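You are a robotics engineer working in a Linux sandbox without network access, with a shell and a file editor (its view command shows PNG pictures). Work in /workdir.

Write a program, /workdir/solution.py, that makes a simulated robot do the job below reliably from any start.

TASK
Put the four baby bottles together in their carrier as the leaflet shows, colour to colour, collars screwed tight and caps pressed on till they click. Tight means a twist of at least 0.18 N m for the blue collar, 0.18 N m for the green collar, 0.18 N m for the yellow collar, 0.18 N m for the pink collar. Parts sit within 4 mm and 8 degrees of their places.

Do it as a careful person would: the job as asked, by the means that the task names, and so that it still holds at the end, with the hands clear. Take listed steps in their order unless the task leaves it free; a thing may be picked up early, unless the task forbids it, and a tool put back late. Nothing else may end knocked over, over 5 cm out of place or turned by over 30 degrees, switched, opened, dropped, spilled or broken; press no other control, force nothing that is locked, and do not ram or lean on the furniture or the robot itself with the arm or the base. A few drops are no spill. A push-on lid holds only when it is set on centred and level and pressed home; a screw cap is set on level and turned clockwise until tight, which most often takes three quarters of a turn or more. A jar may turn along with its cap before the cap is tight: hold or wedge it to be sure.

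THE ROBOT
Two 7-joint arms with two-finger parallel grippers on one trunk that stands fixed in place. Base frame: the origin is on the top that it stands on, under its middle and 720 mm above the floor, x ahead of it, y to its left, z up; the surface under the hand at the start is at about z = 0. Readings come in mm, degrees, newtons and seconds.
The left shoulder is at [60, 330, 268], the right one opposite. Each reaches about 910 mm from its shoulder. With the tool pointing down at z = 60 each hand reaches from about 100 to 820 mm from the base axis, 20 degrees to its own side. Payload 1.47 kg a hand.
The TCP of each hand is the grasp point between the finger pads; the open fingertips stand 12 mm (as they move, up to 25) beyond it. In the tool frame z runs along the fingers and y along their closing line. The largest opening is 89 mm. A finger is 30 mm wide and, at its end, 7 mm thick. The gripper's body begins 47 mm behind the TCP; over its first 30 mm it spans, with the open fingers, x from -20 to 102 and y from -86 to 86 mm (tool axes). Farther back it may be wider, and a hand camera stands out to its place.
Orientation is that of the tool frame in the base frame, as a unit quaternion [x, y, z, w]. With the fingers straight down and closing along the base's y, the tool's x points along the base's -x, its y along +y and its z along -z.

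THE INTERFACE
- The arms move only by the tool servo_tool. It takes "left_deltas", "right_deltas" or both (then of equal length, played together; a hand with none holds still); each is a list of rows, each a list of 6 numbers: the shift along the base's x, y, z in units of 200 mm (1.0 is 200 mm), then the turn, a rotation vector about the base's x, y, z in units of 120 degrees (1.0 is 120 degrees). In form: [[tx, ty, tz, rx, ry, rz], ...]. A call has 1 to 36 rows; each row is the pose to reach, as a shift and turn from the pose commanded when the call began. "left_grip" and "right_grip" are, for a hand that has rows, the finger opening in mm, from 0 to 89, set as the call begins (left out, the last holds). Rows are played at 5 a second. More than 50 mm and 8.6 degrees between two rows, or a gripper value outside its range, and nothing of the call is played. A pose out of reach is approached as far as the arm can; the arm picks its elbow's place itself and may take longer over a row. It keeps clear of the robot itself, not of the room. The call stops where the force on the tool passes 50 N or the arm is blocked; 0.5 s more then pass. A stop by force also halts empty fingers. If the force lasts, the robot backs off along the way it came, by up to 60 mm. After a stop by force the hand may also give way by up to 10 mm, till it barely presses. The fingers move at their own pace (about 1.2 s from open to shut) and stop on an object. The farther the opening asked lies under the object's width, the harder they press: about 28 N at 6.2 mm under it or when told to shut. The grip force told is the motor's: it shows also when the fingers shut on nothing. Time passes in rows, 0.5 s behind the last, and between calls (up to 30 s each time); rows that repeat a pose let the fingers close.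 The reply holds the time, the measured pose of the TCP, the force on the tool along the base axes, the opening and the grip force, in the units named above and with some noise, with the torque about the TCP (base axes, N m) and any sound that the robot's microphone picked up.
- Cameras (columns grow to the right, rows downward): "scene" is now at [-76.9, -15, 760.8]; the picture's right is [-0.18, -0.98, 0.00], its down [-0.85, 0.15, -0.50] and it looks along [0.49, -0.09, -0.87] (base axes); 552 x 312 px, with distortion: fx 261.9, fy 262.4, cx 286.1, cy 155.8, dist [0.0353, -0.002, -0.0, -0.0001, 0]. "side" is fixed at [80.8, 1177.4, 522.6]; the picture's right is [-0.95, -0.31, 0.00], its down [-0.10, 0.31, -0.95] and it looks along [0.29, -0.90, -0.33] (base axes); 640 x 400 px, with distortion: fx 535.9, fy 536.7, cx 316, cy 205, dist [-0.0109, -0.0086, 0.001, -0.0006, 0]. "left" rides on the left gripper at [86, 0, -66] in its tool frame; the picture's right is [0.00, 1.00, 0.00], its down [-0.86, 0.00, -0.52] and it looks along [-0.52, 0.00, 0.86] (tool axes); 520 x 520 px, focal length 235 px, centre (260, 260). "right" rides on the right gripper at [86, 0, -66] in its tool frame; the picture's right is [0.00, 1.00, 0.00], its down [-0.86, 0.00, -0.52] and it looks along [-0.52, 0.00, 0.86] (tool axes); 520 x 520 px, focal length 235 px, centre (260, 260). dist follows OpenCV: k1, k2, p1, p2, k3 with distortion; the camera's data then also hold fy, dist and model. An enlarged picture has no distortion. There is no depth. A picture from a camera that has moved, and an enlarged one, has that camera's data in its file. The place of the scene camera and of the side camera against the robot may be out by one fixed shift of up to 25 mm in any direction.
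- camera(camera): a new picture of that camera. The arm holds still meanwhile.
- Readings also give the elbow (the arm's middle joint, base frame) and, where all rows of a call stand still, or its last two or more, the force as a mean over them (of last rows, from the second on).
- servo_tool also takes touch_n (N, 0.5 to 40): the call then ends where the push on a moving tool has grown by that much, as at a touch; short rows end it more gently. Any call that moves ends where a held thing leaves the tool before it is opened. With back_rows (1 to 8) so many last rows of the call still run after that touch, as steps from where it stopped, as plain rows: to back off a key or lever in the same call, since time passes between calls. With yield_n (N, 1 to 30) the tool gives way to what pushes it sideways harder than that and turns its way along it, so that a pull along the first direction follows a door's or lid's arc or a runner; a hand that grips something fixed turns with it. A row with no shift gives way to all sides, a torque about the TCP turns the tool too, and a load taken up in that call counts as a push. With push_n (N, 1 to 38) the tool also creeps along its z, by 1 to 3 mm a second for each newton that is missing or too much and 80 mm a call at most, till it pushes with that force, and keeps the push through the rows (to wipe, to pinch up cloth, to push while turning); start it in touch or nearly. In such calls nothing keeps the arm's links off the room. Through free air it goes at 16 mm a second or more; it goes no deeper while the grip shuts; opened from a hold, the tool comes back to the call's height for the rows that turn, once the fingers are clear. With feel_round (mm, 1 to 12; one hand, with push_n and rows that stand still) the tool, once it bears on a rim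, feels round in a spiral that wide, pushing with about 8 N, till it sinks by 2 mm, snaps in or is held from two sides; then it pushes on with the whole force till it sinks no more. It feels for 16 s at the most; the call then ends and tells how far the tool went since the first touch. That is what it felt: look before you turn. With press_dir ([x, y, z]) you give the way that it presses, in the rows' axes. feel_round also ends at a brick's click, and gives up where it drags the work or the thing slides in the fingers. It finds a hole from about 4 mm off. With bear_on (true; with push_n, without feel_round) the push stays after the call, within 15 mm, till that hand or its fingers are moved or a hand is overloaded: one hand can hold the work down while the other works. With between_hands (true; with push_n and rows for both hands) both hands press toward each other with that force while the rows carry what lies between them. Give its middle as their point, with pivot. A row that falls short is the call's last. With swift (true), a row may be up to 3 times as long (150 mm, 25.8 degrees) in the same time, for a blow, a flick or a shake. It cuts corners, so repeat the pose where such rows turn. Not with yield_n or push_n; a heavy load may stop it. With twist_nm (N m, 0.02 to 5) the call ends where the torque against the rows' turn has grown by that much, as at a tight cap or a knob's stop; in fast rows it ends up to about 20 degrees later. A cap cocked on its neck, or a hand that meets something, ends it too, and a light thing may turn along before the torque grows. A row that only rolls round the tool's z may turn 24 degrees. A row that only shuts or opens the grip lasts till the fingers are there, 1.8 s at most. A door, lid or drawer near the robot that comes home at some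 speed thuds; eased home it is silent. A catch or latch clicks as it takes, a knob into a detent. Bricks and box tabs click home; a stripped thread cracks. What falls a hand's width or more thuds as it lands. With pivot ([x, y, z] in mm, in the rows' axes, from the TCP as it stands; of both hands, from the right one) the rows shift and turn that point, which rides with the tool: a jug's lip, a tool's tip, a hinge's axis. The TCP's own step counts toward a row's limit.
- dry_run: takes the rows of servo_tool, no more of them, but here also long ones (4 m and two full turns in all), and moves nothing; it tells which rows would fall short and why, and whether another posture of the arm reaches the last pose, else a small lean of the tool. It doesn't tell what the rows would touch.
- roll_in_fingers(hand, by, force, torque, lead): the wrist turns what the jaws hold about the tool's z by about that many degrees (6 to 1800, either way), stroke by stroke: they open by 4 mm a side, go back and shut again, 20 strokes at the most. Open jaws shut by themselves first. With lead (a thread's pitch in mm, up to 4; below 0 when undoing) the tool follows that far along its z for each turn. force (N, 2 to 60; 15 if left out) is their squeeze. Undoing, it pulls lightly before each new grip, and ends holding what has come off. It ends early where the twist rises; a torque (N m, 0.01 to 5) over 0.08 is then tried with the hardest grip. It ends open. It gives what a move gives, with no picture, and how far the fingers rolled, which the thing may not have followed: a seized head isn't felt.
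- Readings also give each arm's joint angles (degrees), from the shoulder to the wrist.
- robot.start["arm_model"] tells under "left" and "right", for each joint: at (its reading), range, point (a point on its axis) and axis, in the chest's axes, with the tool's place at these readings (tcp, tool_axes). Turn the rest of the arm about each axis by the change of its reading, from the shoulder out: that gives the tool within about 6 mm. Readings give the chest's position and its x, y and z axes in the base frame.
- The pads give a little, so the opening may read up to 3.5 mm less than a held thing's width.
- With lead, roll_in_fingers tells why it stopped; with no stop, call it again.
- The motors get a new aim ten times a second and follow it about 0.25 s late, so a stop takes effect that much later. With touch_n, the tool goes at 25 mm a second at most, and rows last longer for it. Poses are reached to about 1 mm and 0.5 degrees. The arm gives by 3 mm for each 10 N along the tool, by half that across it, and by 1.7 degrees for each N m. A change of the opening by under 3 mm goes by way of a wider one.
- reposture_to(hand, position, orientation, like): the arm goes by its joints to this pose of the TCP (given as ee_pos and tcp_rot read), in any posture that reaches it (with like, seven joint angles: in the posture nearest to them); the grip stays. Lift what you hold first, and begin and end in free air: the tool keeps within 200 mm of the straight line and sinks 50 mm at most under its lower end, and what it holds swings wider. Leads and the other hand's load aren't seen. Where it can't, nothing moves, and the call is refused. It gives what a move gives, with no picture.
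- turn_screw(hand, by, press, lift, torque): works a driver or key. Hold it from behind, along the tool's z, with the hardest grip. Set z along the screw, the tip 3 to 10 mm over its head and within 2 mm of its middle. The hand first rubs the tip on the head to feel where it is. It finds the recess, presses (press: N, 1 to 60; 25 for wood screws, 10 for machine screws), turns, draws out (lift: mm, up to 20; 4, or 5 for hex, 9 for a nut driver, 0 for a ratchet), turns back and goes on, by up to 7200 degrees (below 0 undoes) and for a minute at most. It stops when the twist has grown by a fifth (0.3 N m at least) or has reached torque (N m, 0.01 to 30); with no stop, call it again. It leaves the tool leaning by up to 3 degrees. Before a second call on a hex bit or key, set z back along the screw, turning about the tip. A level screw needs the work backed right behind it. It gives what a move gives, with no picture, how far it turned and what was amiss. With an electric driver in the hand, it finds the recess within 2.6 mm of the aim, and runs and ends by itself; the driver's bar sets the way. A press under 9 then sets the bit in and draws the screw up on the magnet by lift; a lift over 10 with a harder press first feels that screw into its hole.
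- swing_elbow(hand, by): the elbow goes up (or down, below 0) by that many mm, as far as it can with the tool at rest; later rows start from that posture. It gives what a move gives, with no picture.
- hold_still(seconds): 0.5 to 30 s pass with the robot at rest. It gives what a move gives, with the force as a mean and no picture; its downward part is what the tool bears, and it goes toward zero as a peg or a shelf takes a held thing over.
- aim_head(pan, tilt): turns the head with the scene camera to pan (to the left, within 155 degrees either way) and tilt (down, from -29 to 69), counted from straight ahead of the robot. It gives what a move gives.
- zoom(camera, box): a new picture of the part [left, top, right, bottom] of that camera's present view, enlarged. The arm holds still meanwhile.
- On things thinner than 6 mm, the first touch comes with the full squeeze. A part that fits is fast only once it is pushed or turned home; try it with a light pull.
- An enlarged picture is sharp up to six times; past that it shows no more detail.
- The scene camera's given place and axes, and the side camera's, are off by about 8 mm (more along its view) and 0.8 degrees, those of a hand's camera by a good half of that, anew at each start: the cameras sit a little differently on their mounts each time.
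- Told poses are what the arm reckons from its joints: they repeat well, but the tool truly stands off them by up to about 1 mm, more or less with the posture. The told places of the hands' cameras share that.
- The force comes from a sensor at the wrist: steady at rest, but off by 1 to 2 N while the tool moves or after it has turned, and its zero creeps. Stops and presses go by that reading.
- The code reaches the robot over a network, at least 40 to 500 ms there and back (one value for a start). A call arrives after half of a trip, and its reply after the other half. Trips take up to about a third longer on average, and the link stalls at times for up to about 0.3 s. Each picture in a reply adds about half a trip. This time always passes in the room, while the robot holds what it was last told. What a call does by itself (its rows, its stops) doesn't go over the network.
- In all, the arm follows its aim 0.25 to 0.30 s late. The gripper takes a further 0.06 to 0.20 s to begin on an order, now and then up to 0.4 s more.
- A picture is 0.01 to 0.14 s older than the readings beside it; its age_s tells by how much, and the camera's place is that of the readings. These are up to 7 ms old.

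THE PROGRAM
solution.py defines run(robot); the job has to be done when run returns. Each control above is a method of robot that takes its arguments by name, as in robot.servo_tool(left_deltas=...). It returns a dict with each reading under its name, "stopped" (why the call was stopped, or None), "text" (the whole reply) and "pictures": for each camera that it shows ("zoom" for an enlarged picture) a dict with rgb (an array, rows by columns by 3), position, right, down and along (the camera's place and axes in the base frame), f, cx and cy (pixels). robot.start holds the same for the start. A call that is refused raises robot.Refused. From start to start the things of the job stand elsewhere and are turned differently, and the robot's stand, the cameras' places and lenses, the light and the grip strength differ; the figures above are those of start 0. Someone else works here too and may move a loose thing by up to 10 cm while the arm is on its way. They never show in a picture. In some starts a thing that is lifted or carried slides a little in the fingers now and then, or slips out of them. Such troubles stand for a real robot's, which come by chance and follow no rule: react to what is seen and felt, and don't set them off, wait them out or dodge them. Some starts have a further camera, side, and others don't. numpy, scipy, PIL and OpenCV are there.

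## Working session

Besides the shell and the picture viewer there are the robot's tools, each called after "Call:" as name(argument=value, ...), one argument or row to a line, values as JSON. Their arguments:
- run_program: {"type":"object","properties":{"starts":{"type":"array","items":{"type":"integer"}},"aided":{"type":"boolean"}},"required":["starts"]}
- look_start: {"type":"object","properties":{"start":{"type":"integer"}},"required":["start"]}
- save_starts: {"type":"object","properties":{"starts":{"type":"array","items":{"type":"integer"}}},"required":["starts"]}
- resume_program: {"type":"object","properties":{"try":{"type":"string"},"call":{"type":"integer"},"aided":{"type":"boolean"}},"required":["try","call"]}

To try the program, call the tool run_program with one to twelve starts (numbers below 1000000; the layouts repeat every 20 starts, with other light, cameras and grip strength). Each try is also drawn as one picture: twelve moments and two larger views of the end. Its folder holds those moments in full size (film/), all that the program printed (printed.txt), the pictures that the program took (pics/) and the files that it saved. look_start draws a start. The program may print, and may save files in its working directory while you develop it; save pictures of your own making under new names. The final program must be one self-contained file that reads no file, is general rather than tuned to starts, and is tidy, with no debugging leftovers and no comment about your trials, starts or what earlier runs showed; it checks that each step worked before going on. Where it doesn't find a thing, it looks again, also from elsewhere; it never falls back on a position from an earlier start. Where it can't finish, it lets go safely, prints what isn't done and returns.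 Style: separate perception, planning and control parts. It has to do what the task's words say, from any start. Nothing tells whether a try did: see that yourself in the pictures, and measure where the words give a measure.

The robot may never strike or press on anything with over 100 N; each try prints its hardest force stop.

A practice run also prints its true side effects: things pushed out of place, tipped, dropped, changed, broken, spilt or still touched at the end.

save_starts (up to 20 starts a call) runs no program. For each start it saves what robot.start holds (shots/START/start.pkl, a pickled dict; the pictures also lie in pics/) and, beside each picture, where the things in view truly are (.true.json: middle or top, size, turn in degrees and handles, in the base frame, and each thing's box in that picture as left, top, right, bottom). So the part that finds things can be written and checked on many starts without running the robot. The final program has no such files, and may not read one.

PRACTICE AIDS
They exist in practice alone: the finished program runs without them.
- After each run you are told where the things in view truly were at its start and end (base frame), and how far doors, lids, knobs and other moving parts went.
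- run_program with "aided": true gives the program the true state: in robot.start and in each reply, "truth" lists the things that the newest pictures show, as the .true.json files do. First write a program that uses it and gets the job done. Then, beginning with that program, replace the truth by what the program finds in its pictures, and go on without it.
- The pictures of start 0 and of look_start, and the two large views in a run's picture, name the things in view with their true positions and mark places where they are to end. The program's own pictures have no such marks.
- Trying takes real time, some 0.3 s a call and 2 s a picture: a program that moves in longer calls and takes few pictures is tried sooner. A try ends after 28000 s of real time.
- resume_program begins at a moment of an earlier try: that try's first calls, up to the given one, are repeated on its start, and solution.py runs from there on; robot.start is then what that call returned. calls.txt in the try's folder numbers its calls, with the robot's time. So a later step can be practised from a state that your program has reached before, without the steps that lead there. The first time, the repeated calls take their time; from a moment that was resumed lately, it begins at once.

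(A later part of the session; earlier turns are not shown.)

```bash
cd /workdir; awk '/^#200 /{f=1} /^#238 /{f=0} f' runs/015_start5/log.txt | sed 's/ q \[[^]]*\]//' | cut -c1-200; echo;  awk '/^#350 /{f=1} /^#370 /{f=0} f' runs/015_start5/log.txt | sed 's/ q \[[^]]*\]//' | cut -c1-200; grep -n "216" runs/015_start5/calls.txt | head -3 | cut -c1-600
```

```text
#200 [355]   zoom 57
#200 [355] close snug 0.43 score 0.80/105 blue collar [386.9  60.1 122.1] t0.5 ERR [-0.1  0.1  0.1] tilt 0 moved [-0.3 -0.8  0.6]
#200 [355] tighten ('blue',)
#202 [361]    r 19 {'right_grip': 58.0}  [387.   61.1 187.9] [ 5.  0. -0.] F [0.1, -1.0, 0.0] Mz -0.01 w 58.0 
#203 [364]    r 6 {'touch_n': 5}  [387.5  60.4 148.2] [ 5.  0. -0.] F [-0.4, -0.1, 0.7] Mz 0.0 w 58.0 
#204 [366]    r 1 {'right_grip': 0.0}  [387.6  60.4 148.5] [ 5.  0. -0.] F [-0.6, 0.2, 0.5] Mz -0.01 w 43.2 
#205 [368]    r 3 {'push_n': 20}  [389.6  62.  148.5] [ 5.  0. -0.] F [-2.7, -4.0, 19.1] Mz -0.03 w 43.2 
#206 [370]    r 4 {'push_n': 20}  [388.4  61.2 147.8] [ 5.  0. -1.] F [-1.1, -2.3, 18.6] Mz 0.02 w 43.2 
#207 [374]    r 15 {'push_n': 20, 'twist_nm': 0.23}  [386.   62.2 144.5] [95. -1. -0.] F [-2.1, -0.2, 19.5] Mz 0.01 w 43.2 
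#208 [376]    r 1 {'right_grip': 58.0}  [386.   62.2 144.8] [95. -1. -0.] F [-0.3, 0.7, 0.3] Mz 0.01 w 57.5 
#209 [377]    r 3 {}  [384.7  58.7 162.3] [95. -1.  0.] F [-0.4, 1.2, 0.2] Mz 0.0 w 57.5 
#210 [381]    r 15 {}  [384.4  57.9 161.6] [ 5. -0. -1.] F [-0.4, 0.1, 0.6] Mz 0.0 w 57.5 
#211 [382]    r 2 {}  [387.5  61.  155.1] [ 5. -0.  0.] F [-0.6, 0.2, 0.3] Mz 0.0 w 57.5 
#212 [384]    r 3 {'touch_n': 5}  [387.2  61.5 145. ] [ 5.  0. -0.] F [0.2, -0.3, -0.1] Mz 0.0 w 57.5 
#213 [386]    r 1 {'right_grip': 0.0}  [387.1  61.4 145.2] [ 5.  0. -0.] F [-0.1, -0.3, -0.1] Mz 0.0 w 43.2 
#214 [388]    r 3 {'push_n': 20}  [388.5  62.4 145. ] [ 5. -0. -0.] F [-4.3, -5.3, 19.6] Mz 0.01 w 43.2 
#215 [389]    r 4 {'push_n': 35}  [387.5  61.3 144.4] [ 5.  0. -1.] F [-3.5, -4.6, 34.6] Mz -0.01 w 43.2 
#216 [393]    r 15 {'push_n': 35, 'twist_nm': 0.27}  [384.2  61.6 142.1] [99. -1. -0.] F [-0.5, -0.1, 1.4] Mz 0.02 w 43.2 stopped in row 15: the force on the tool passed its limit at 50 N (the reading
#217 [395]    r 1 {'right_grip': 58.0}  [384.3  61.6 142.1] [99. -1. -0.] F [0.1, 0.6, -0.2] Mz 0.0 w 57.5 
#218 [396]    r 3 {}  [385.   61.5 172.1] [99. -1. -0.] F [0.1, 0.4, 0.0] Mz 0.0 w 57.5 
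#219 [400]    r 15 {}  [384.8  61.8 172.3] [ 5.  0. -1.] F [-0.1, -0.5, 0.2] Mz 0.01 w 57.5 
#220 [402]    r 2 {}  [386.9  61.1 151.6] [ 5. -0. -0.] F [0.1, 0.2, 0.3] Mz -0.01 w 57.5 
#221 [403]    r 3 {'touch_n': 5}  [387.3  61.3 143.9] [ 5. -0.  0.] F [-0.1, -0.2, -0.1] Mz 0.02 w 57.5 
#222 [405]    r 1 {'right_grip': 0.0}  [387.3  61.  143. ] [ 5. -0.  0.] F [0.0, -0.2, -0.1] Mz 0.0 w 43.2 
#223 [407]    r 3 {'push_n': 20}  [389.1  62.5 143.2] [ 5. -0. -0.] F [-4.3, -5.0, 20.5] Mz -0.02 w 43.2 
#224 [408]    r 4 {'push_n': 35}  [387.2  61.1 142.6] [ 5.  1. -1.] F [-1.6, -2.8, 32.6] Mz -0.01 w 43.2 
#225 [410]    r 15 {'push_n': 35, 'twist_nm': 0.27}  [387.4  60.7 142.9] [ 1.  0. -1.] F [-0.6, -0.9, 1.4] Mz 0.0 w 43.2 stopped in row 2: the force on the tool passed its limit at 50 N (the readings 
#226 [411]    r 1 {'right_grip': 58.0}  [387.3  60.8 142.8] [ 1.  0. -1.] F [0.3, -0.5, -0.1] Mz 0.01 w 58.5 
#227 [412]    r 3 {}  [387.4  60.8 172.7] [ 1.  0. -1.] F [-0.1, -0.5, -0.4] Mz 0.01 w 58.5 
#228 [414]    r 2 {}  [387.3  60.9 172.6] [ 5.  0. -1.] F [0.0, -0.2, -0.1] Mz 0.01 w 58.5 
#229 [415]    r 2 {}  [386.9  60.6 152.9] [5. 0. 0.] F [-0.4, -0.2, -0.2] Mz 0.01 w 58.5 
#230 [417]    r 3 {'touch_n': 5}  [387.7  61.  143.3] [5. 0. 0.] F [0.4, 0.2, -0.2] Mz 0.0 w 58.5 
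#231 [419]    r 1 {'right_grip': 0.0}  [387.9  61.1 143.4] [ 5. -0.  0.] F [0.0, -0.3, 0.3] Mz 0.01 w 43.2 
#232 [420]    r 3 {'push_n': 20}  [389.8  62.9 143.3] [ 5. -0. -0.] F [-2.8, -4.9, 18.7] Mz -0.05 w 43.2 
#233 [422]    r 4 {'push_n': 35}  [387.7  60.6 142.6] [ 5.  1. -1.] F [0.7, -2.2, 32.0] Mz 0.0 w 43.2 
#234 [424]    r 15 {'push_n': 35, 'twist_nm': 0.27}  [386.7  60.9 142.2] [-40.   1.   1.] F [0.1, -0.3, 0.7] Mz 0.0 w 43.2 stopped in row 3: the torque grew by the amount asked
#235 [425]    r 1 {'right_grip': 58.0}  [387.   60.9 142.2] [-40.   1.   1.] F [0.4, 0.4, -0.2] Mz 0.01 w 57.5 
#236 [427]    r 3 {}  [387.8  60.6 171.4] [-40.   1.   1.] F [0.1, 0.2, -0.3] Mz 0.0 w 57.5 
#237 [428]    r 2 {}  [387.1  60.5 202.7] [-40.   1.   1.] F [0.2, 0.4, -0.5] Mz 0.0 w 57.5 
#237 [428] fit ('collar', 'green')
#237 [428] next_transfer -> right green collar [ 504.5 -402.9   14.2] t9.3 ERR [0.5 0.1 0.2] tilt 12 lean 0 cost 0.0 open 63 goal [380.1 -20.1 121.5] t0
#239 [434]    r 22 {'right_grip': 63.0}  [ 517.2 -403.5   92.6] [177.  -0.  -9.] F [0.3, 0.9, -0.2] Mz 0.02 w 62.5 
#240 [434]   zoom 58
#241 [434]   camera 59
#241 [434] close snug 0.46 score 0.88/114 green collar [ 504.9 -402.9   15. ] t12.1 ERR [0.9 0.1 1. ] tilt 12 moved [ 0.5 -0.   0.8]
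#242 [437]    r 2 {}  [ 519.4 -402.6   84.6] [177.   1. -12.] F [0.2, 1.0, -0.3] Mz 0.02 w 62.5 
#243 [440]    r 8 {'touch_n': 5}  [ 508.8 -403.2   30.1] [177.   1. -12.] F [0.2, 0.0, 0.5] Mz 0.0 w 62.5 
#244 [442]    r 1 {'right_grip': 0.0}  [ 508.9 -403.1   30.2] [177.   1. -12.] F [0.4, 0.0, 0.4] Mz 0.0 w 48.8 
#245 [444]    r 3 {}  [ 509.3 -402.2   55.7] [177.   1. -12.] F [0.3, 0.4, 0.1] Mz 0.0 w 48.8 
#247 [449]    r 21 {}  [379.4 -20.6 195. ] [-135.   -0.   -0.] F [0.3, -0.2, 0.3] Mz 0.01 w 48.8 
#248 [449]   zoom 60
#248 [449] close snug 0.42 score 0.64/88 green collar [378.1 -21.3 178.2] t0.4 ERR [-0.9 -0.3 -0.8] tilt 0 moved [-1.2 -0.7 -1.1]
#248 [449] examine_held -> True origin [-1.4 -0.3 26.3] lean 0.2 roll -0.4
#248 [449] examine_seat -> 0.60 carrier [376.6 -58.8   0. ] 85.2 green bottle [381.  -19.6  63. ] t0.0 ERR [0.  0.4 0. ] tilt 0
#249 [452]    r 2 {}  [382.7 -18.9 191.5] [-135.   -0.    0.] F [-0.1, -0.3, 0.0] Mz -0.01 w 48.8 
#250 [455]    r 13 {'touch_n': 5}  [382.5 -18.6 138. ] [-135.   -0.    0.] F [0.1, 0.2, 0.7] Mz 0.0 w 48.8 stopped in row 13: touch
#251 [457]    r 1 {'right_grip': 63.0}  [382.6 -18.5 138. ] [-135.   -0.    0.] F [0.2, 0.1, 0.5] Mz 0.0 w 62.8 
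#252 [458]    r 3 {}  [382.5 -19.7 203.6] [-135.   -0.    0.] F [-0.1, 0.2, 0.5] Mz 0.01 w 62.8 
#253 [458]   zoom 61
#253 [458] close snug 0.44 score 0.75/110 green collar [381.  -19.2 122.3] t0.6 ERR [-0.  -0.2  0.3] tilt 0 moved [-0.1  0.3  0.8]
#253 [458] tighten ('green',)
#255 [464]    r 19 {'right_grip': 58.0}  [381.6 -19.1 186.8] [-1.  0. -0.] F [0.0, -0.6, 0.3] Mz -0.01 w 58.0 
#256 [467]    r 6 {'touch_n': 5}  [380.4 -19.8 148.8] [-1. -0. -0.] F [0.1, -0.2, -0.3] Mz 0.02 w 58.0 
#257 [469]    r 1 {'right_grip': 0.0}  [380.3 -19.9 148.8] [-1. -0. -0.] F [-0.2, -0.2, 0.4] Mz 0.02 w 43.2 
#258 [471]    r 3 {'push_n': 20}  [382.  -18.4 148.6] [-1. -0. -0.] F [-4.7, -4.0, 19.9] Mz -0.05 w 43.2 
#259 [472]    r 4 {'push_n': 20}  [380.9 -19.2 148.5] [-1. -0. -1.] F [-2.9, -1.8, 19.3] Mz -0.02 w 43.2 
#260 [476]    r 15 {'push_n': 20, 'twist_nm': 0.3}  [380.6 -19.  144.8] [89. -0.  0.] F [-2.9, 0.0, 19.5] Mz 0.03 w 43.2 
#261 [478]    r 1 {'right_grip': 58.0}  [380.5 -19.1 144.9] [89. -0.  0.] F [-0.1, 0.9, -0.3] Mz 0.01 w 58.5 
#262 [480]    r 3 {}  [378.1 -22.4 162.9] [89. -1.  1.] F [-0.1, 0.7, -0.1] Mz 0.01 w 58.5 
#263 [484]    r 15 {}  [378.4 -22.4 163.5] [-2. -1. -1.] F [-0.3, 0.1, -0.2] Mz 0.0 w 58.5 
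#264 [485]    r 2 {}  [381.4 -19.4 154.3] [-1. -0. -0.] F [-0.7, 0.0, 0.0] Mz 0.01 w 58.5 
#265 [487]    r 3 {'touch_n': 5}  [380.1 -19.9 145.8] [-1. -0.  0.] F [0.4, 0.1, 0.0] Mz -0.01 w 58.5 
#266 [489]    r 1 {'right_grip': 0.0}  [380.  -19.6 146.1] [-1. -0.  0.] F [0.4, 0.1, 0.4] Mz 0.0 w 43.2 
#267 [490]    r 3 {'push_n': 20}  [382.7 -17.6 146.1] [-1. -0. -0.] F [-2.6, -3.6, 20.2] Mz -0.05 w 43.2 
#268 [492]    r 4 {'push_n': 35}  [380.8 -18.5 145.5] [-1.  1. -1.] F [-3.1, -0.8, 32.1] Mz -0.04 w 43.2 
#269 [496]    r 15 {'push_n': 35, 'twist_nm': 0.3}  [380.1 -17.9 141.7] [90. -1. -1.] F [-3.6, 1.2, 34.6] Mz 0.0 w 43.2 
#270 [498]    r 1 {'right_grip': 58.0}  [380.1 -18.  141.6] [90. -0. -1.] F [0.4, 0.7, -0.2] Mz 0.0 w 58.5 
#271 [500]    r 3 {}  [375.9 -25.4 149.9] [89. -1.  0.] F [0.1, 0.5, -0.4] Mz -0.01 w 58.5 
#272 [503]    r 15 {}  [375.8 -24.9 150.4] [-1. -0. -1.] F [0.2, -0.1, -0.2] Mz 0.0 w 58.5 
#273 [505]    r 2 {}  [381.7 -19.7 151.7] [-1. -0. -0.] F [0.1, -0.5, -0.2] Mz -0.02 w 58.5 
#274 [506]    r 3 {'touch_n': 5}  [380.5 -19.3 142.4] [-1. -0. -0.] F [0.0, -0.2, 0.4] Mz 0.02 w 58.5 
#275 [508]    r 1 {'right_grip': 0.0}  [380.6 -19.3 142.8] [-1. -0. -0.] F [0.2, -0.1, 0.3] Mz 0.01 w 43.2 
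#276 [510]    r 3 {'push_n': 20}  [381.9 -18.6 142.8] [-1. -0. -0.] F [-4.8, -5.0, 20.2] Mz -0.03 w 43.2 
#277 [512]    r 4 {'push_n': 35}  [381.  -18.5 141.6] [-1.  0. -1.] F [-5.2, -2.0, 33.6] Mz -0.03 w 43.2 
#278 [513]    r 15 {'push_n': 35, 'twist_nm': 0.3}  [380.6 -19.2 141.7] [-43.   0.   0.] F [0.1, 0.2, 1.3] Mz -0.01 w 43.2 stopped in row 3: the torque grew by the amount asked
#279 [515]    r 1 {'right_grip': 58.0}  [380.8 -19.1 141.6] [-44.   0.   0.] F [0.2, 0.3, 0.0] Mz 0.01 w 58.5 
#280 [516]    r 3 {}  [380.6 -19.6 171.4] [-44.   0.   0.] F [0.0, 0.3, 0.1] Mz 0.02 w 58.5 
#281 [518]    r 2 {}  [380.9 -19.7 201.4] [-44.   0.   0.] F [0.1, 0.5, 0.1] Mz 0.01 w 58.5 
#281 [518] fit ('collar', 'yellow')
#281 [518] next_transfer -> right yellow collar [ 287.  -474.2   14.6] t1.9 ERR [ 0.  -1.2 -3.4] tilt 0 lean 0 cost 0.2 open 63 goal [373.6 -99.6 121.5] t0
#283 [524]    r 26 {'right_grip': 63.0}  [ 286.6 -476.1   95.1] [147.  -1.  -1.] F [-0.3, 1.3, 0.1] Mz 0.02 w 63.2 
#284 [524]   zoom 62
#285 [524]   camera 63
#285 [524] close snug 0.46 score 0.86/112 yellow collar [ 287.7 -472.7   17.9] t0.4 ERR [ 0.7  0.3 -0.1] tilt 0 moved [0.7 1.5 3.3]
#286 [527]    r 2 {}  [ 287.7 -472.9   88.8] [147.   0.  -0.] F [0.3, 0.9, 0.2] Mz 0.02 w 63.2 
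#287 [530]    r 8 {'touch_n': 5}  [ 288.2 -473.    33.7] [147.   0.   0.] F [-0.3, -0.3, 0.0] Mz 0.0 w 63.2 
#288 [533]    r 1 {'right_grip': 0.0}  [ 288.3 -473.    33.9] [147.   0.   0.] F [0.0, 0.1, -0.2] Mz 0.0 w 50.0 
#289 [534]    r 3 {}  [ 287.9 -472.7   58.6] [147.   0.   0.] F [-0.2, 0.1, -0.2] Mz 0.0 w 50.0 
#291 [540]    r 20 {}  [373.8 -99.9 195.4] [-150.   -0.   -0.] F [0.1, -0.2, -0.3] Mz 0.0 w 50.0 
#292 [540]   zoom 64
#292 [540] close snug 0.45 score 0.59/91 yellow collar [ 373.1 -100.   179.2] t0.5 ERR [0.1 0.  0.2] tilt 1 moved [-0.6 -0.1 -0.5]
#292 [540] examine_held -> True origin [-0.6 -0.2 25.7] lean 0.3 roll 0.1
#292 [540] examine_seat -> 0.52 carrier [377.2 -59.3   0. ] 85.2 yellow bottle [375.1 -99.9  63. ] t0.0 ERR [ 1.1 -0.9  0. ] tilt 0
#293 [542]    r 2 {}  [375.8 -99.5 190.5] [-150.    0.    0.] F [0.0, 0.1, -0.1] Mz -0.01 w 50.0 
#294 [545]    r 13 {'touch_n': 5}  [375.7 -99.2 137.9] [-150.    0.    0.] F [0.0, 0.3, 0.2] Mz -0.01 w 50.0 stopped in row 13: touch
#295 [547]    r 1 {'right_grip': 63.0}  [375.8 -99.3 137.8] [-150.    0.    0.] F [0.2, 0.1, -0.3] Mz -0.01 w 62.8 
#296 [548]    r 3 {}  [375.5 -99.3 203.2] [-150.    0.    0.] F [0.2, 0.5, -0.5] Mz 0.0 w 62.8 
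#297 [548]   zoom 65
#297 [548] close snug 0.44 score 0.77/109 yellow collar [375.1 -99.4 122. ] t0.6 ERR [ 0.1  0.6 -0. ] tilt 0 moved [0.  0.5 0.5]
#297 [548] tighten ('yellow',)
#299 [554]    r 19 {'right_grip': 58.0}  [ 374.9 -100.2  186.8] [-8. -0. -0.] F [0.1, -0.6, 0.0] Mz -0.01 w 58.5 
#300 [557]    r 6 {'touch_n': 5}  [ 375.2 -100.2  148.3] [-9.  0.  0.] F [0.3, 0.1, 0.0] Mz 0.01 w 58.5 
#301 [559]    r 1 {'right_grip': 0.0}  [ 375.2 -100.2  148.5] [-9.  0.  0.] F [0.4, -0.2, 0.4] Mz 0.01 w 42.5 
#302 [561]    r 3 {'push_n': 20}  [377.5 -98.6 148.4] [-9.  0. -0.] F [-4.2, -3.4, 20.1] Mz -0.05 w 42.0 
#303 [562]    r 4 {'push_n': 20}  [375.3 -99.6 147.9] [-9.  0. -1.] F [-0.2, -0.5, 17.8] Mz -0.01 w 42.0 
#304 [566]    r 15 {'push_n': 20, 'twist_nm': 0.28}  [374.3 -99.  144.7] [81. -0. -0.] F [-1.6, 2.3, 18.9] Mz 0.03 w 42.0 
#305 [568]    r 1 {'right_grip': 58.0}  [374.1 -99.1 144.7] [81. -0.  0.] F [0.3, 0.7, -0.1] Mz 0.02 w 58.5 
#306 [570]    r 3 {}  [ 371.2 -102.2  164.2] [81. -0.  0.] F [0.1, 0.5, -0.8] Mz 0.0 w 58.5 
#307 [574]    r 15 {}  [ 371.5 -102.1  164.3] [-10.   0.  -0.] F [0.3, 0.0, -0.2] Mz 0.01 w 58.5 
#308 [575]    r 2 {}  [ 375.4 -100.3  154.4] [-9. -0.  0.] F [0.0, -0.4, 0.0] Mz 0.01 w 58.5 
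#309 [576]    r 3 {'touch_n': 5}  [374.6 -99.4 145.4] [-9.  0.  0.] F [0.0, 0.4, -0.3] Mz 0.0 w 58.5 
#310 [579]    r 1 {'right_grip': 0.0}  [374.7 -99.5 145.5] [-9.  0.  0.] F [0.1, 0.4, -0.1] Mz 0.0 w 42.0 
#311 [580]    r 3 {'push_n': 20}  [376.5 -98.  145.5] [-9.  0. -0.] F [-4.1, -2.5, 20.3] Mz -0.06 w 42.0 
#312 [582]    r 4 {'push_n': 35}  [375.  -99.3 144.8] [-9.  1. -1.] F [-4.9, -0.2, 33.0] Mz -0.03 w 42.0 
#313 [586]    r 15 {'push_n': 35, 'twist_nm': 0.29}  [374.8 -98.9 141.6] [81. -1. -0.] F [-5.8, 0.6, 35.4] Mz 0.03 w 42.0 
#314 [588]    r 1 {'right_grip': 58.0}  [374.6 -99.  141.7] [81. -0. -0.] F [0.0, 0.9, -0.2] Mz 0.0 w 58.5 
#315 [589]    r 3 {}  [ 369.7 -104.6  152.5] [81. -1.  0.] F [0.3, 1.1, 0.0] Mz 0.0 w 58.5 
#316 [593]    r 15 {}  [ 369.5 -104.5  152.8] [-9. -1. -1.] F [0.4, 0.4, -0.2] Mz -0.01 w 58.5 
#317 [594]    r 2 {}  [375.7 -99.1 151.6] [-9.  0.  0.] F [0.3, 0.5, -0.3] Mz 0.0 w 58.5 
#318 [596]    r 3 {'touch_n': 5}  [ 375.3 -100.3  142.8] [-9. -0. -0.] F [0.0, -0.5, 0.1] Mz -0.01 w 58.5 
#319 [598]    r 1 {'right_grip': 0.0}  [ 375.4 -100.1  143.1] [-9.  0.  0.] F [-0.1, -0.3, -0.1] Mz -0.01 w 42.0 
#320 [600]    r 3 {'push_n': 20}  [376.6 -99.1 142.9] [-9. -0. -0.] F [-5.0, -3.2, 19.7] Mz -0.06 w 42.0 
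#321 [601]    r 4 {'push_n': 35}  [375.5 -99.2 141.9] [-9.  0. -1.] F [-3.4, -3.2, 33.3] Mz 0.0 w 42.0 
#322 [603]    r 15 {'push_n': 35, 'twist_nm': 0.25}  [374.9 -99.4 141.7] [-49.   0.   0.] F [-0.4, 0.0, 1.2] Mz -0.01 w 42.0 stopped in row 3: the torque grew by the amount asked
#323 [604]    r 1 {'right_grip': 58.0}  [375.  -99.3 141.6] [-49.   0.   0.] F [0.2, 0.2, 0.4] Mz 0.0 w 58.5 
#324 [606]    r 3 {}  [375.2 -99.1 171. ] [-49.   0.   0.] F [0.1, 0.2, 0.0] Mz -0.02 w 58.5 
#325 [607]    r 2 {}  [374.9 -99.  201.8] [-49.   0.   0.] F [0.2, 0.0, 0.0] Mz 0.0 w 58.5 
#325 [607] fit ('collar', 'pink')
#325 [607] next_transfer -> right pink collar [ 365.4 -440.    18.2] t0.6 ERR [0.4 0.  0.2] tilt 0 lean 0 cost 0.0 open 63 goal [ 367.  -180.2  121.5] t0
#327 [614]    r 23 {'right_grip': 63.0}  [ 365.1 -441.    99. ] [166.  -0.   0.] F [0.2, 0.7, -0.3] Mz 0.0 w 63.2 
#328 [614]   zoom 66
#329 [614]   camera 67
#329 [614] close snug 0.44 score 0.87/114 pink collar [ 365.9 -439.9   18.9] t0.4 ERR [0.9 0.1 0.9] tilt 0 moved [0.5 0.1 0.7]
#330 [616]    r 2 {}  [ 365.8 -440.1   89.4] [166.  -0.   0.] F [0.5, 0.8, 0.0] Mz 0.01 w 63.2 
#331 [620]    r 8 {'touch_n': 5}  [ 366.  -439.3   34. ] [166.   0.   0.] F [-0.6, 0.0, 0.2] Mz -0.01 w 63.2 
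#332 [622]    r 1 {'right_grip': 0.0}  [ 366.1 -439.5   34.3] [165.   0.   0.] F [-0.2, 0.1, 0.0] Mz -0.01 w 49.5 
#333 [623]    r 3 {}  [ 365.9 -439.4   59.4] [165.   0.   0.] F [-0.3, 0.1, -0.2] Mz -0.01 w 49.5 
#335 [627]    r 15 {}  [ 366.8 -180.1  195.2] [-150.    0.   -0.] F [0.2, -0.3, 0.2] Mz -0.01 w 49.5 
#336 [627]   zoom 68
#336 [627] close snug 0.43 score 0.71/90 pink collar [ 366.1 -180.2  178.5] t0.6 ERR [-0.9  0.8 -0.5] tilt 1 moved [-0.6 -0.  -1. ]
#336 [627] examine_held -> True origin [-0.6 -0.4 26.2] lean 0.3 roll 0.4
< truncated lines 152-739 >
....1] t11.7  moved [2.5 1.9 3.3]
#509 [919] next_transfer -> right pink cap [ 477.3 -118.4   38.1] t11.7  lean 0 cost 0.3 open 63 goal [ 367.4 -178.   142.5] t0
#511 [926]    r 19 {'right_grip': 63.0}  [ 491.4 -114.3  112. ] [123.  11.  -3.] F [0.0, -0.2, 0.6] Mz -0.01 w 63.2 
#512 [926]   zoom 106
#513 [926]   camera 107
#513 [926] close snug 0.37 score 0.83/91 pink cap [ 474.8 -121.    35. ] t7.3  moved [-2.5 -2.5 -3.2]
#513 [926] next_transfer -> right pink cap [ 474.8 -121.    35. ] t7.3  lean 0 cost 0.2 open 63 goal [ 367.4 -178.   142.5] t0
#515 [930]    r 4 {'right_grip': 63.0}  [ 482.6 -126.6  109.9] [138.  -0.  -7.] F [-0.3, 0.3, 0.1] Mz 0.0 w 63.2 
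#516 [930]   zoom 108
#517 [930]   camera 109
#517 [930] close snug 0.37 score 0.80/88 pink cap [ 475.2 -120.8   34.6] t9.4  moved [ 0.4  0.2 -0.3]
#518 [932]    r 2 {}  [ 482.7 -128.2   99.8] [138.  -0.  -9.] F [-0.4, 0.4, 0.4] Mz -0.01 w 63.2 
#519 [936]    r 8 {'touch_n': 5}  [ 477. -122.   45.] [138.   0. -10.] F [-0.3, -0.5, 0.2] Mz -0.01 w 63.2 
#520 [938]    r 1 {'right_grip': 0.0}  [ 477.  -122.1   45.2] [138.  -0. -10.] F [-0.3, -0.6, 0.4] Mz -0.01 w 48.8 
#521 [939]    r 3 {}  [ 477.  -121.8   69.7] [138.  -0. -10.] F [-0.2, -0.2, -0.2] Mz -0.01 w 48.8 
#523 [943]    r 13 {}  [ 367.2 -178.1  205.8] [-150.    0.   -0.] F [-0.2, -0.3, -0.1] Mz 0.0 w 48.8 
#524 [943]   zoom 110
#524 [943] close snug 0.35 score 0.75/60 pink cap [ 369.9 -176.5  191.7] t19.5  moved [ 2.7  1.7 -3.5]
#524 [943] examine_held -> True origin [-4.4 -0.3 35.8] lean 19.3 roll 0.4
#524 [943] examine_seat -> 0.43 carrier [377.6 -58.7   0. ] 85.2 pink bottle [ 367.6 -177.9   63. ] t0.0 ERR [0.6 0.1 0. ] tilt 0
#526 [947]    r 4 {}  [ 361.  -181.6  207.1] [-150.    0.   20.] F [-0.1, 0.1, -0.4] Mz 0.0 w 48.8 
#527 [947]   zoom 111
#527 [947] close snug 0.33 score 0.65/66 pink cap [ 368.  -177.6  194. ] t1.3  moved [ 0.3  0.1 -0.8]
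#527 [947] examine_held -> True origin [-4.  -0.3 36.8] lean 18.3 roll 0.6
#527 [947] examine_seat -> 0.47 carrier [377.4 -60.5   0. ] 84.7 pink bottle [ 366.1 -179.4   63. ] t0.0 ERR [-0.9 -1.4  0. ] tilt 0
#528 [949]    r 2 {}  [ 359.5 -183.6  202.3] [-150.    1.   18.] F [-0.2, -0.2, -0.3] Mz 0.02 w 48.8 
#529 [950]    r 11 {'touch_n': 5}  [ 360.5 -183.   201.9] [-150.    1.   19.] F [-0.1, 0.1, 0.7] Mz 0.0 w 48.8 stopped in row 3: touch
#530 [951]    r 2 {}  [ 358.  -184.   207.4] [-150.    1.   18.] F [0.2, -0.2, -0.4] Mz 0.0 w 48.8 
#532 [953]    r 2 {}  [ 359.2 -183.4  208.1] [-150.    1.   18.] F [-0.1, -0.1, 0.0] Mz 0.0 w 48.8 
#533 [953]   zoom 112
#533 [953] close snug 0.34 score 0.65/61 pink cap [ 363.7 -180.8  194.9] t7.1  moved [-2.3 -1.3  0. ]
#533 [953] examine_held -> True origin [-3.8 -0.2 36.7] lean 11.4 roll 0.2
#533 [953] examine_seat -> 0.58 carrier [378.6 -60.1   0. ] 84.0 pink bottle [ 366.2 -179.5   63. ] t0.0 ERR [-0.8 -1.5  0. ] tilt 0
#534 [955]    r 2 {}  [ 361.8 -181.6  202.9] [-150.    0.   11.] F [0.3, -0.1, -0.2] Mz -0.01 w 48.8 
#535 [957]    r 11 {'touch_n': 5}  [ 362.8 -181.4  201.1] [-150.    0.   12.] F [-0.2, 0.2, 0.4] Mz 0.0 w 48.8 stopped in row 3: touch
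#536 [958]    r 2 {}  [ 361.1 -182.3  208.2] [-151.    0.   11.] F [-0.2, 0.0, -0.5] Mz 0.0 w 48.8 
#538 [960]    r 2 {}  [ 363.6 -181.8  207.9] [-150.    0.   12.] F [-0.3, 0.2, -0.4] Mz -0.01 w 48.8 
#539 [960]   zoom 113
#539 [960] close snug 0.33 score 0.70/62 pink cap [ 366.5 -180.2  193.7] t0.3  moved [-0.2 -0.2 -0.5]
#539 [960] examine_held -> True origin [-4.2 -0.  37.1] lean 11.4 roll 0.1
#539 [960] examine_seat -> 0.58 carrier [378.6 -58.8   0. ] 84.6 pink bottle [ 367.6 -178.    63. ] t0.0 ERR [0.6 0.  0. ] tilt 0
#540 [963]    r 2 {}  [ 365.4 -178.8  204. ] [-150.    0.   11.] F [-0.6, -0.1, -0.3] Mz -0.01 w 48.8 
#541 [964]    r 11 {'touch_n': 5}  [ 366.  -178.4  202.7] [-150.    0.   11.] F [0.4, 0.2, 1.0] Mz 0.01 w 48.8 stopped in row 2: touch
#542 [965]    r 2 {}  [ 365.9 -179.2  208.5] [-150.   -0.   11.] F [0.5, 0.2, -0.2] Mz 0.01 w 48.8 
#544 [967]    r 2 {}  [ 364.5 -179.8  208.3] [-150.    0.   12.] F [0.4, 0.0, -0.3] Mz 0.0 w 48.8 
#545 [967]   zoom 114
#545 [967] close snug 0.34 score 0.71/59 pink cap [ 369.9 -176.6  195.4] t7.7  moved [2.5 1.5 1.3]
#545 [967] examine_held -> True origin [-4.2 -0.2 35.6] lean 19.5 roll 0.4
#545 [967] examine_seat -> 0.33 carrier [377.7 -58.6   0. ] 84.9 pink bottle [ 367.3 -177.9   63. ] t0.0 ERR [0.3 0.1 0. ] tilt 0
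#547 [970]    r 2 {}  [ 360.8 -181.9  207. ] [-150.    1.   19.] F [0.4, 0.1, -0.1] Mz 0.01 w 48.8 
#548 [970]   zoom 115
#548 [970] close snug 0.33 score 0.66/67 pink cap [ 367.7 -178.2  193.9] t1.8  moved [ 0.1 -0.2 -1.2]
#548 [970] examine_held -> True origin [-3.7 -0.4 36.9] lean 17.3 roll 1.4
#548 [970] examine_seat -> 0.47 carrier [377.8 -59.3   0. ] 84.7 pink bottle [ 367.2 -178.1   63. ] t0.0 ERR [ 0.2 -0.1  0. ] tilt 0
#549 [972]    r 2 {}  [ 359.5 -179.9  202.6] [-150.    1.   18.] F [0.6, 0.1, 0.3] Mz 0.01 w 48.8 
#550 [974]    r 11 {'touch_n': 5}  [ 359.5 -179.9  202.2] [-150.    1.   18.] F [-0.2, 0.3, -0.3] Mz -0.03 w 48.8 stopped in row 3: touch
#551 [975]    r 2 {}  [ 359.3 -180.1  207.5] [-150.    1.   18.] F [-0.2, 0.0, -0.3] Mz -0.01 w 48.8 
#551 [975] MISHAP the cap does not go into its place on the pink bottle
#553 [979]    r 14 {}  [ 483.3 -138.7   88.8] [-60.   1.  17.] F [-0.4, -0.5, -0.3] Mz -0.02 w 48.8 
#554 [979]   zoom 116
#554 [979] close snug 0.35 score 0.83/60 pink cap [ 479.7 -131.8   76.3] t3.2  moved [-0.4  0.2  0.9]
#554 [979] examine_held -> True origin [-4.2 -0.6 35.8] lean 20.2 roll 1.4
#555 [982]    r 3 {}  [ 484.4 -139.8   54.5] [-60.   2.  20.] F [0.0, -0.5, -0.5] Mz -0.03 w 48.8 
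#556 [983]    r 10 {'touch_n': 3}  [ 484.6 -140.    48.7] [-60.   2.  20.] F [-0.7, -0.1, 0.8] Mz 0.0 w 48.8 stopped in row 4: touch
#557 [985]    r 1 {'right_grip': 63.0}  [ 484.6 -140.    48.7] [-60.   2.  20.] F [-0.2, 0.4, -0.2] Mz 0.01 w 62.8 
#558 [986]    r 3 {}  [ 493.5 -160.1  109.7] [-60.   2.  20.] F [-0.2, 0.5, -0.2] Mz 0.01 w 62.8 
#559 [988]    r 1 {'right_grip': 62.8}  [ 493.9 -160.1  109.6] [-60.   2.  20.] F [0.1, 0.3, -0.1] Mz 0.02 w 62.8 
#560 [989]    r 3 {}  [ 504.  -180.4  170.7] [-60.   2.  20.] F [-0.2, 0.3, 0.0] Mz 0.0 w 62.8 
#560 [989] search [] [ 493.5 -160.1  109.7]
#560 [989] search -> [] pink cap [ 480.6 -132.5   36.6] t0.2 
#560 [989] fit ('cap', 'pink')
#560 [989] next_transfer -> right pink cap [ 480.6 -132.5   36.6] t0.2  lean 0 cost 0.0 open 63 goal [ 367.2 -178.1  142.5] t0
#562 [994]    r 16 {'right_grip': 63.0}  [ 480.4 -132.1  112.2] [-149.    0.    0.] F [0.0, 0.7, 0.5] Mz 0.0 w 62.8 
#563 [994]   zoom 117
#564 [994]   camera 118
#564 [994] close snug 0.37 score 0.80/90 pink cap [ 480.4 -117.5   42.5] t14.6  moved [-0.3 15.1  5.9]
#564 [994] next_transfer -> right pink cap [ 480.4 -117.5   42.5] t14.6  lean 0 cost 0.2 open 63 goal [ 367.2 -178.1  142.5] t0
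#566 [999]    r 10 {'right_grip': 63.0}  [ 496.3 -108.7  115.3] [-121.   -7.  -13.] F [0.1, 0.6, 0.1] Mz 0.03 w 62.8 
#567 [999]   zoom 119
#568 [999]   camera 120
#568 [999] close snug 0.36 score 0.77/87 pink cap [ 477.3 -118.1   34.6] t15.0  moved [-3.1 -0.6 -7.9]
#569 [1002]    r 2 {}  [ 490.9 -106.8   99. ] [-121.   -5.  -14.] F [-0.1, 0.4, -0.2] Mz 0.01 w 62.8 
#570 [1005]    r 9 {'touch_n': 5}  [ 479.8 -116.2   44.6] [-121.   -5.  -14.] F [-0.3, 0.2, 0.5] Mz 0.02 w 62.8 
#571 [1008]    r 1 {'right_grip': 0.0}  [ 479.4 -116.1   44.9] [-121.   -5.  -14.] F [0.0, 0.2, 0.5] Mz 0.02 w 48.8 
#572 [1009]    r 3 {}  [ 479.5 -116.2   69.7] [-121.   -5.  -14.] F [0.0, 0.0, 0.0] Mz -0.01 w 48.8 
#574 [1013]    r 11 {}  [ 366.4 -177.7  205. ] [-150.    0.   -0.] F [0.0, 0.6, 0.1] Mz 0.0 w 48.8 
#575 [1013]   zoom 121
#575 [1013] close snug 0.32 score 0.63/61 pink cap [ 364.9 -178.9  191.5] t7.9  moved [-1.5 -1.2 -2.9]
#575 [1013] examine_held -> True origin [-4.9 -0.3 36.3] lean 7.5 roll 1.5
#575 [1013] examine_seat -> 0.44 carrier [377.6 -58.7   0. ] 85.0 pink bottle [ 367.4 -177.8   63. ] t0.0 ERR [0.4 0.2 0. ] tilt 0
#576 [1016]    r 2 {}  [ 367.8 -177.5  203.3] [-150.    2.    8.] F [0.2, 0.2, 0.3] Mz 0.01 w 48.8 
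#577 [1017]    r 11 {'touch_n': 5}  [ 367.8 -177.4  201.9] [-150.    2.    8.] F [0.1, 0.0, 0.2] Mz 0.0 w 48.8 stopped in row 2: touch
#578 [1018]    r 2 {}  [ 366.9 -177.4  208.7] [-150.    2.    7.] F [-0.3, 0.4, -0.2] Mz -0.01 w 48.8 
#580 [1020]    r 2 {}  [ 366.6 -177.5  207.6] [-150.    2.    8.] F [0.3, 0.4, -0.4] Mz -0.02 w 48.8 
#581 [1020]   zoom 122
#581 [1020] close snug 0.32 score 0.60/59 pink cap [ 367.8 -177.5  196. ] t0.4  moved [0.8 0.5 2. ]
#581 [1020] examine_held -> True origin [-4.  -0.4 34.4] lean 8.4 roll 1.7
#581 [1020] examine_seat -> 0.36 carrier [377.6 -58.6   0. ] 85.2 pink bottle [ 367.6 -177.8   63. ] t0.0 ERR [0.6 0.2 0. ] tilt 0
#582 [1022]    r 2 {}  [ 366.6 -177.4  201.4] [-150.    2.    8.] F [0.0, 0.3, 0.4] Mz -0.01 w 48.8 
#583 [1024]    r 11 {'touch_n': 5}  [ 366.8 -177.2  201.6] [-150.    2.    8.] F [-0.4, 0.0, 0.8] Mz 0.0 w 48.8 stopped in row 2: touch
#584 [1025]    r 2 {}  [ 366.6 -178.7  205.4] [-150.    2.    9.] F [-0.2, 0.0, 0.0] Mz -0.01 w 48.8 
#586 [1027]    r 2 {}  [ 366.8 -177.4  206.6] [-150.    2.    9.] F [-0.3, -0.1, 0.5] Mz 0.0 w 48.8 
#587 [1027]   zoom 123
#587 [1027] close snug 0.31 score 0.60/61 pink cap [ 367.5 -177.8  193.3] t1.0  moved [-0.6 -0.4 -1.7]
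#587 [1027] examine_held -> True origin [-4.7 -0.2 36. ] lean 7.7 roll 1.3
#587 [1027] examine_seat -> 0.36 carrier [377.7 -58.6   0. ] 85.1 pink bottle [ 367.7 -177.8   63. ] t0.0 ERR [0.7 0.2 0. ] tilt 0
#588 [1030]    r 2 {}  [ 365.5 -178.3  203.2] [-150.    1.    7.] F [-0.1, -0.2, 0.2] Mz 0.01 w 48.8 
#589 [1031]    r 11 {'touch_n': 5}  [ 365.8 -177.9  200.9] [-150.    1.    7.] F [0.5, 0.0, 1.0] Mz -0.01 w 48.8 stopped in row 3: touch
#590 [1032]    r 2 {}  [ 365.9 -179.1  208.2] [-150.    1.    8.] F [0.2, 0.1, -0.3] Mz -0.01 w 48.8 
#592 [1034]    r 2 {}  [ 367.6 -176.8  207.4] [-150.    2.    8.] F [0.1, 0.1, -0.3] Mz 0.0 w 48.8 
#593 [1034]   zoom 124
#593 [1034] close snug 0.32 score 0.59/61 pink cap [ 368.8 -176.9  195.7] t0.6  moved [0.6 0.4 1.7]
#593 [1034] examine_held -> True origin [-4.1 -0.3 34.4] lean 8.5 roll 1.6
#593 [1034] examine_seat -> 0.37 carrier [378.  -58.8   0. ] 85.1 pink bottle [ 368.  -177.9   63. ] t0.0 ERR [1.  0.1 0. ] tilt 0
#594 [1037]    r 2 {}  [ 367.4 -177.6  201.8] [-150.    1.    8.] F [-0.3, 0.3, 1.3] Mz -0.01 w 48.8 
#595 [1038]    r 12 {'touch_n': 5}  [ 368.  -176.8  201.9] [-150.    1.    8.] F [-0.3, 0.2, 1.3] Mz -0.01 w 48.8 stopped in row 3: touch
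#596 [1040]    r 2 {}  [ 367.6 -177.4  206.2] [-150.    1.    8.] F [-0.1, 0.3, 0.2] Mz 0.0 w 48.8 
#598 [1041]    r 2 {}  [ 366.5 -178.2  205.9] [-150.    2.    9.] F [0.1, 0.0, 0.1] Mz 0.0 w 48.8 
#599 [1041]   zoom 125
#599 [1041] close snug 0.31 score 0.60/61 pink cap [ 367.3 -178.6  192.8] t1.0  moved [-0.5 -0.4 -1.5]
#599 [1041] examine_held -> True origin [-4.7 -0.2 35.8] lean 7.9 roll 1.3
#599 [1041] examine_seat -> 0.35 carrier [377.8 -58.7   0. ] 85.1 pink bottle [ 367.9 -177.9   63. ] t0.0 ERR [0.9 0.1 0. ] tilt 0
#600 [1044]    r 2 {}  [ 368.8 -178.7  203.1] [-150.    1.    8.] F [-0.2, 0.2, 0.2] Mz 0.01 w 48.8 
#601 [1045]    r 11 {'touch_n': 5}  [ 368.  -178.5  201.7] [-150.    1.    8.] F [0.0, 0.0, -0.1] Mz 0.0 w 48.8 stopped in row 2: touch
#602 [1046]    r 2 {}  [ 368.  -178.9  208.3] [-150.    1.    8.] F [0.2, -0.2, -0.8] Mz 0.01 w 48.8 
#604 [1048]    r 2 {}  [ 368.2 -177.8  206.9] [-150.    1.    8.] F [-0.3, 0.2, -0.3] Mz -0.01 w 48.8 
#605 [1048]   zoom 126
#605 [1048] close snug 0.31 score 0.61/60 pink cap [ 368.8 -178.2  193.8] t0.7  moved [ 0.1 -0.   0.1]
#605 [1048] examine_held -> True origin [-4.6 -0.2 35.8] lean 7.7 roll 1.7
#605 [1048] examine_seat -> 0.38 carrier [377.8 -58.6   0. ] 85.2 pink bottle [ 368.  -177.7   63. ] t0.0 ERR [1.  0.3 0. ] tilt 0
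#606 [1051]    r 2 {}  [ 365.3 -176.   202.6] [-150.    2.    8.] F [0.0, 0.3, -0.3] Mz 0.0 w 48.8 
#607 [1052]    r 11 {'touch_n': 5}  [ 366.  -175.4  201.5] [-150.    2.    8.] F [-0.1, -0.4, 0.7] Mz 0.01 w 48.8 stopped in row 2: touch
#608 [1054]    r 2 {}  [ 366.1 -176.   207.8] [-150.    2.    7.] F [0.0, -0.8, -0.2] Mz 0.01 w 48.8 
#608 [1054] MISHAP the cap does not go into its place on the pink bottle
#610 [1058]    r 14 {}  [ 481.  -131.3   87.4] [120.   2.   8.] F [0.3, -0.6, 0.0] Mz -0.01 w 48.8 
#611 [1058]   zoom 127
#611 [1058] close snug 0.33 score 0.69/62 pink cap [ 480.5 -132.4   74.3] t1.4  moved [ 0.1 -0.5 -0. ]
#611 [1058] examine_held -> True origin [-4.6 -0.4 35.8] lean 8.8 roll 2.6
#612 [1061]    r 3 {}  [ 480.7 -130.5   55.7] [120.   3.   9.] F [0.0, -0.4, -0.4] Mz 0.0 w 48.8 
#613 [1063]    r 10 {'touch_n': 3}  [ 481.  -130.5   48.6] [120.   3.   9.] F [0.0, 0.1, 0.5] Mz 0.0 w 48.8 stopped in row 5: touch
#614 [1064]    r 1 {'right_grip': 63.0}  [ 480.9 -130.5   48.5] [120.   3.   9.] F [0.0, 0.1, 0.2] Mz 0.0 w 62.8 
#615 [1066]    r 3 {}  [ 478.2 -120.7  112.8] [120.   3.   9.] F [-0.1, 0.1, 0.4] Mz 0.01 w 62.8 
#616 [1067]    r 1 {'right_grip': 62.8}  [ 478.3 -120.8  112.6] [120.   3.   9.] F [0.0, -0.2, 0.4] Mz 0.01 w 62.8 
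#617 [1068]    r 3 {}  [ 475.3 -110.5  176.4] [120.   3.   9.] F [-0.2, -0.1, 0.3] Mz 0.01 w 62.8 
#617 [1068] search [] [ 478.2 -120.7  112.8]
#617 [1068] search -> [] pink cap [ 480.4 -131.9   35.5] t0.1 
#617 [1068] fit ('cap', 'pink')
#617 [1068] next_transfer -> right pink cap [ 480.4 -131.9   35.5] t0.1  lean 0 cost 0.0 open 63 goal [ 367.9 -177.7  142.5] t0
#619 [1073]    r 17 {'right_grip': 63.0}  [ 480.5 -132.3  111.2] [-144.    0.   -0.] F [-0.1, 0.3, 0.3] Mz 0.0 w 62.8 
#620 [1073]   zoom 128
#621 [1073]   camera 129
#621 [1073] close snug 0.38 score 0.81/90 pink cap [ 488.1 -138.6   39. ] t12.5  moved [ 7.7 -6.7  3.5]
#621 [1073] next_transfer -> right pink cap [ 488.1 -138.6   39. ] t12.5  lean 0 cost 0.1 open 63 goal [ 367.9 -177.7  142.5] t0
#623 [1078]    r 9 {'right_grip': 63.0}  [ 497.6 -124.6  113.3] [-124.    0.  -12.] F [0.1, 0.3, 0.3] Mz 0.0 w 62.8 
#624 [1078]   zoom 130
#625 [1078]   camera 131
#625 [1078] close snug 0.37 score 0.79/92 pink cap [ 489.5 -137.8   37.4] t21.6  moved [ 1.4  0.9 -1.6]
#625 [1078] next_transfer -> left pink cap [ 489.5 -137.8   37.4] t21.6  lean 0 cost 0.5 open 63 goal [ 367.9 -177.7  142.5] t0
#627 [1086]    r 21 {}  [ 179.1 -559.8  350.2] [118.  -0.  -0.] F [0.0, 0.0, 0.3] Mz 0.0 w 62.8 
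#629 [1094]    l 33 {'left_grip': 63.0}  [ 508.2 -117.6  107.4] [32. -6. 21.] F [0.8, -0.5, -0.4] Mz -0.1 w 63.2 
#630 [1094]   zoom 132
#631 [1094]   camera 133
#631 [1094] close snug 0.42 score 0.87/90 pink cap [ 484.5 -141.8   41.6] t0.9  moved [-5.  -4.1  4.2]
#631 [1094] next_transfer -> right pink cap [ 484.5 -141.8   41.6] t0.0  lean 0 cost 0.0 open 63 goal [ 367.9 -177.7  142.5] t0
#633 [1103]    l 33 {}  [179.8 559.5 350.3] [-118.    0.    0.] F [0.6, -0.2, -0.5] Mz -0.01 w 63.2 
120:120 216.0 s servo_tool
121:121 216.3 s zoom
122:122 216.9 s camera
```

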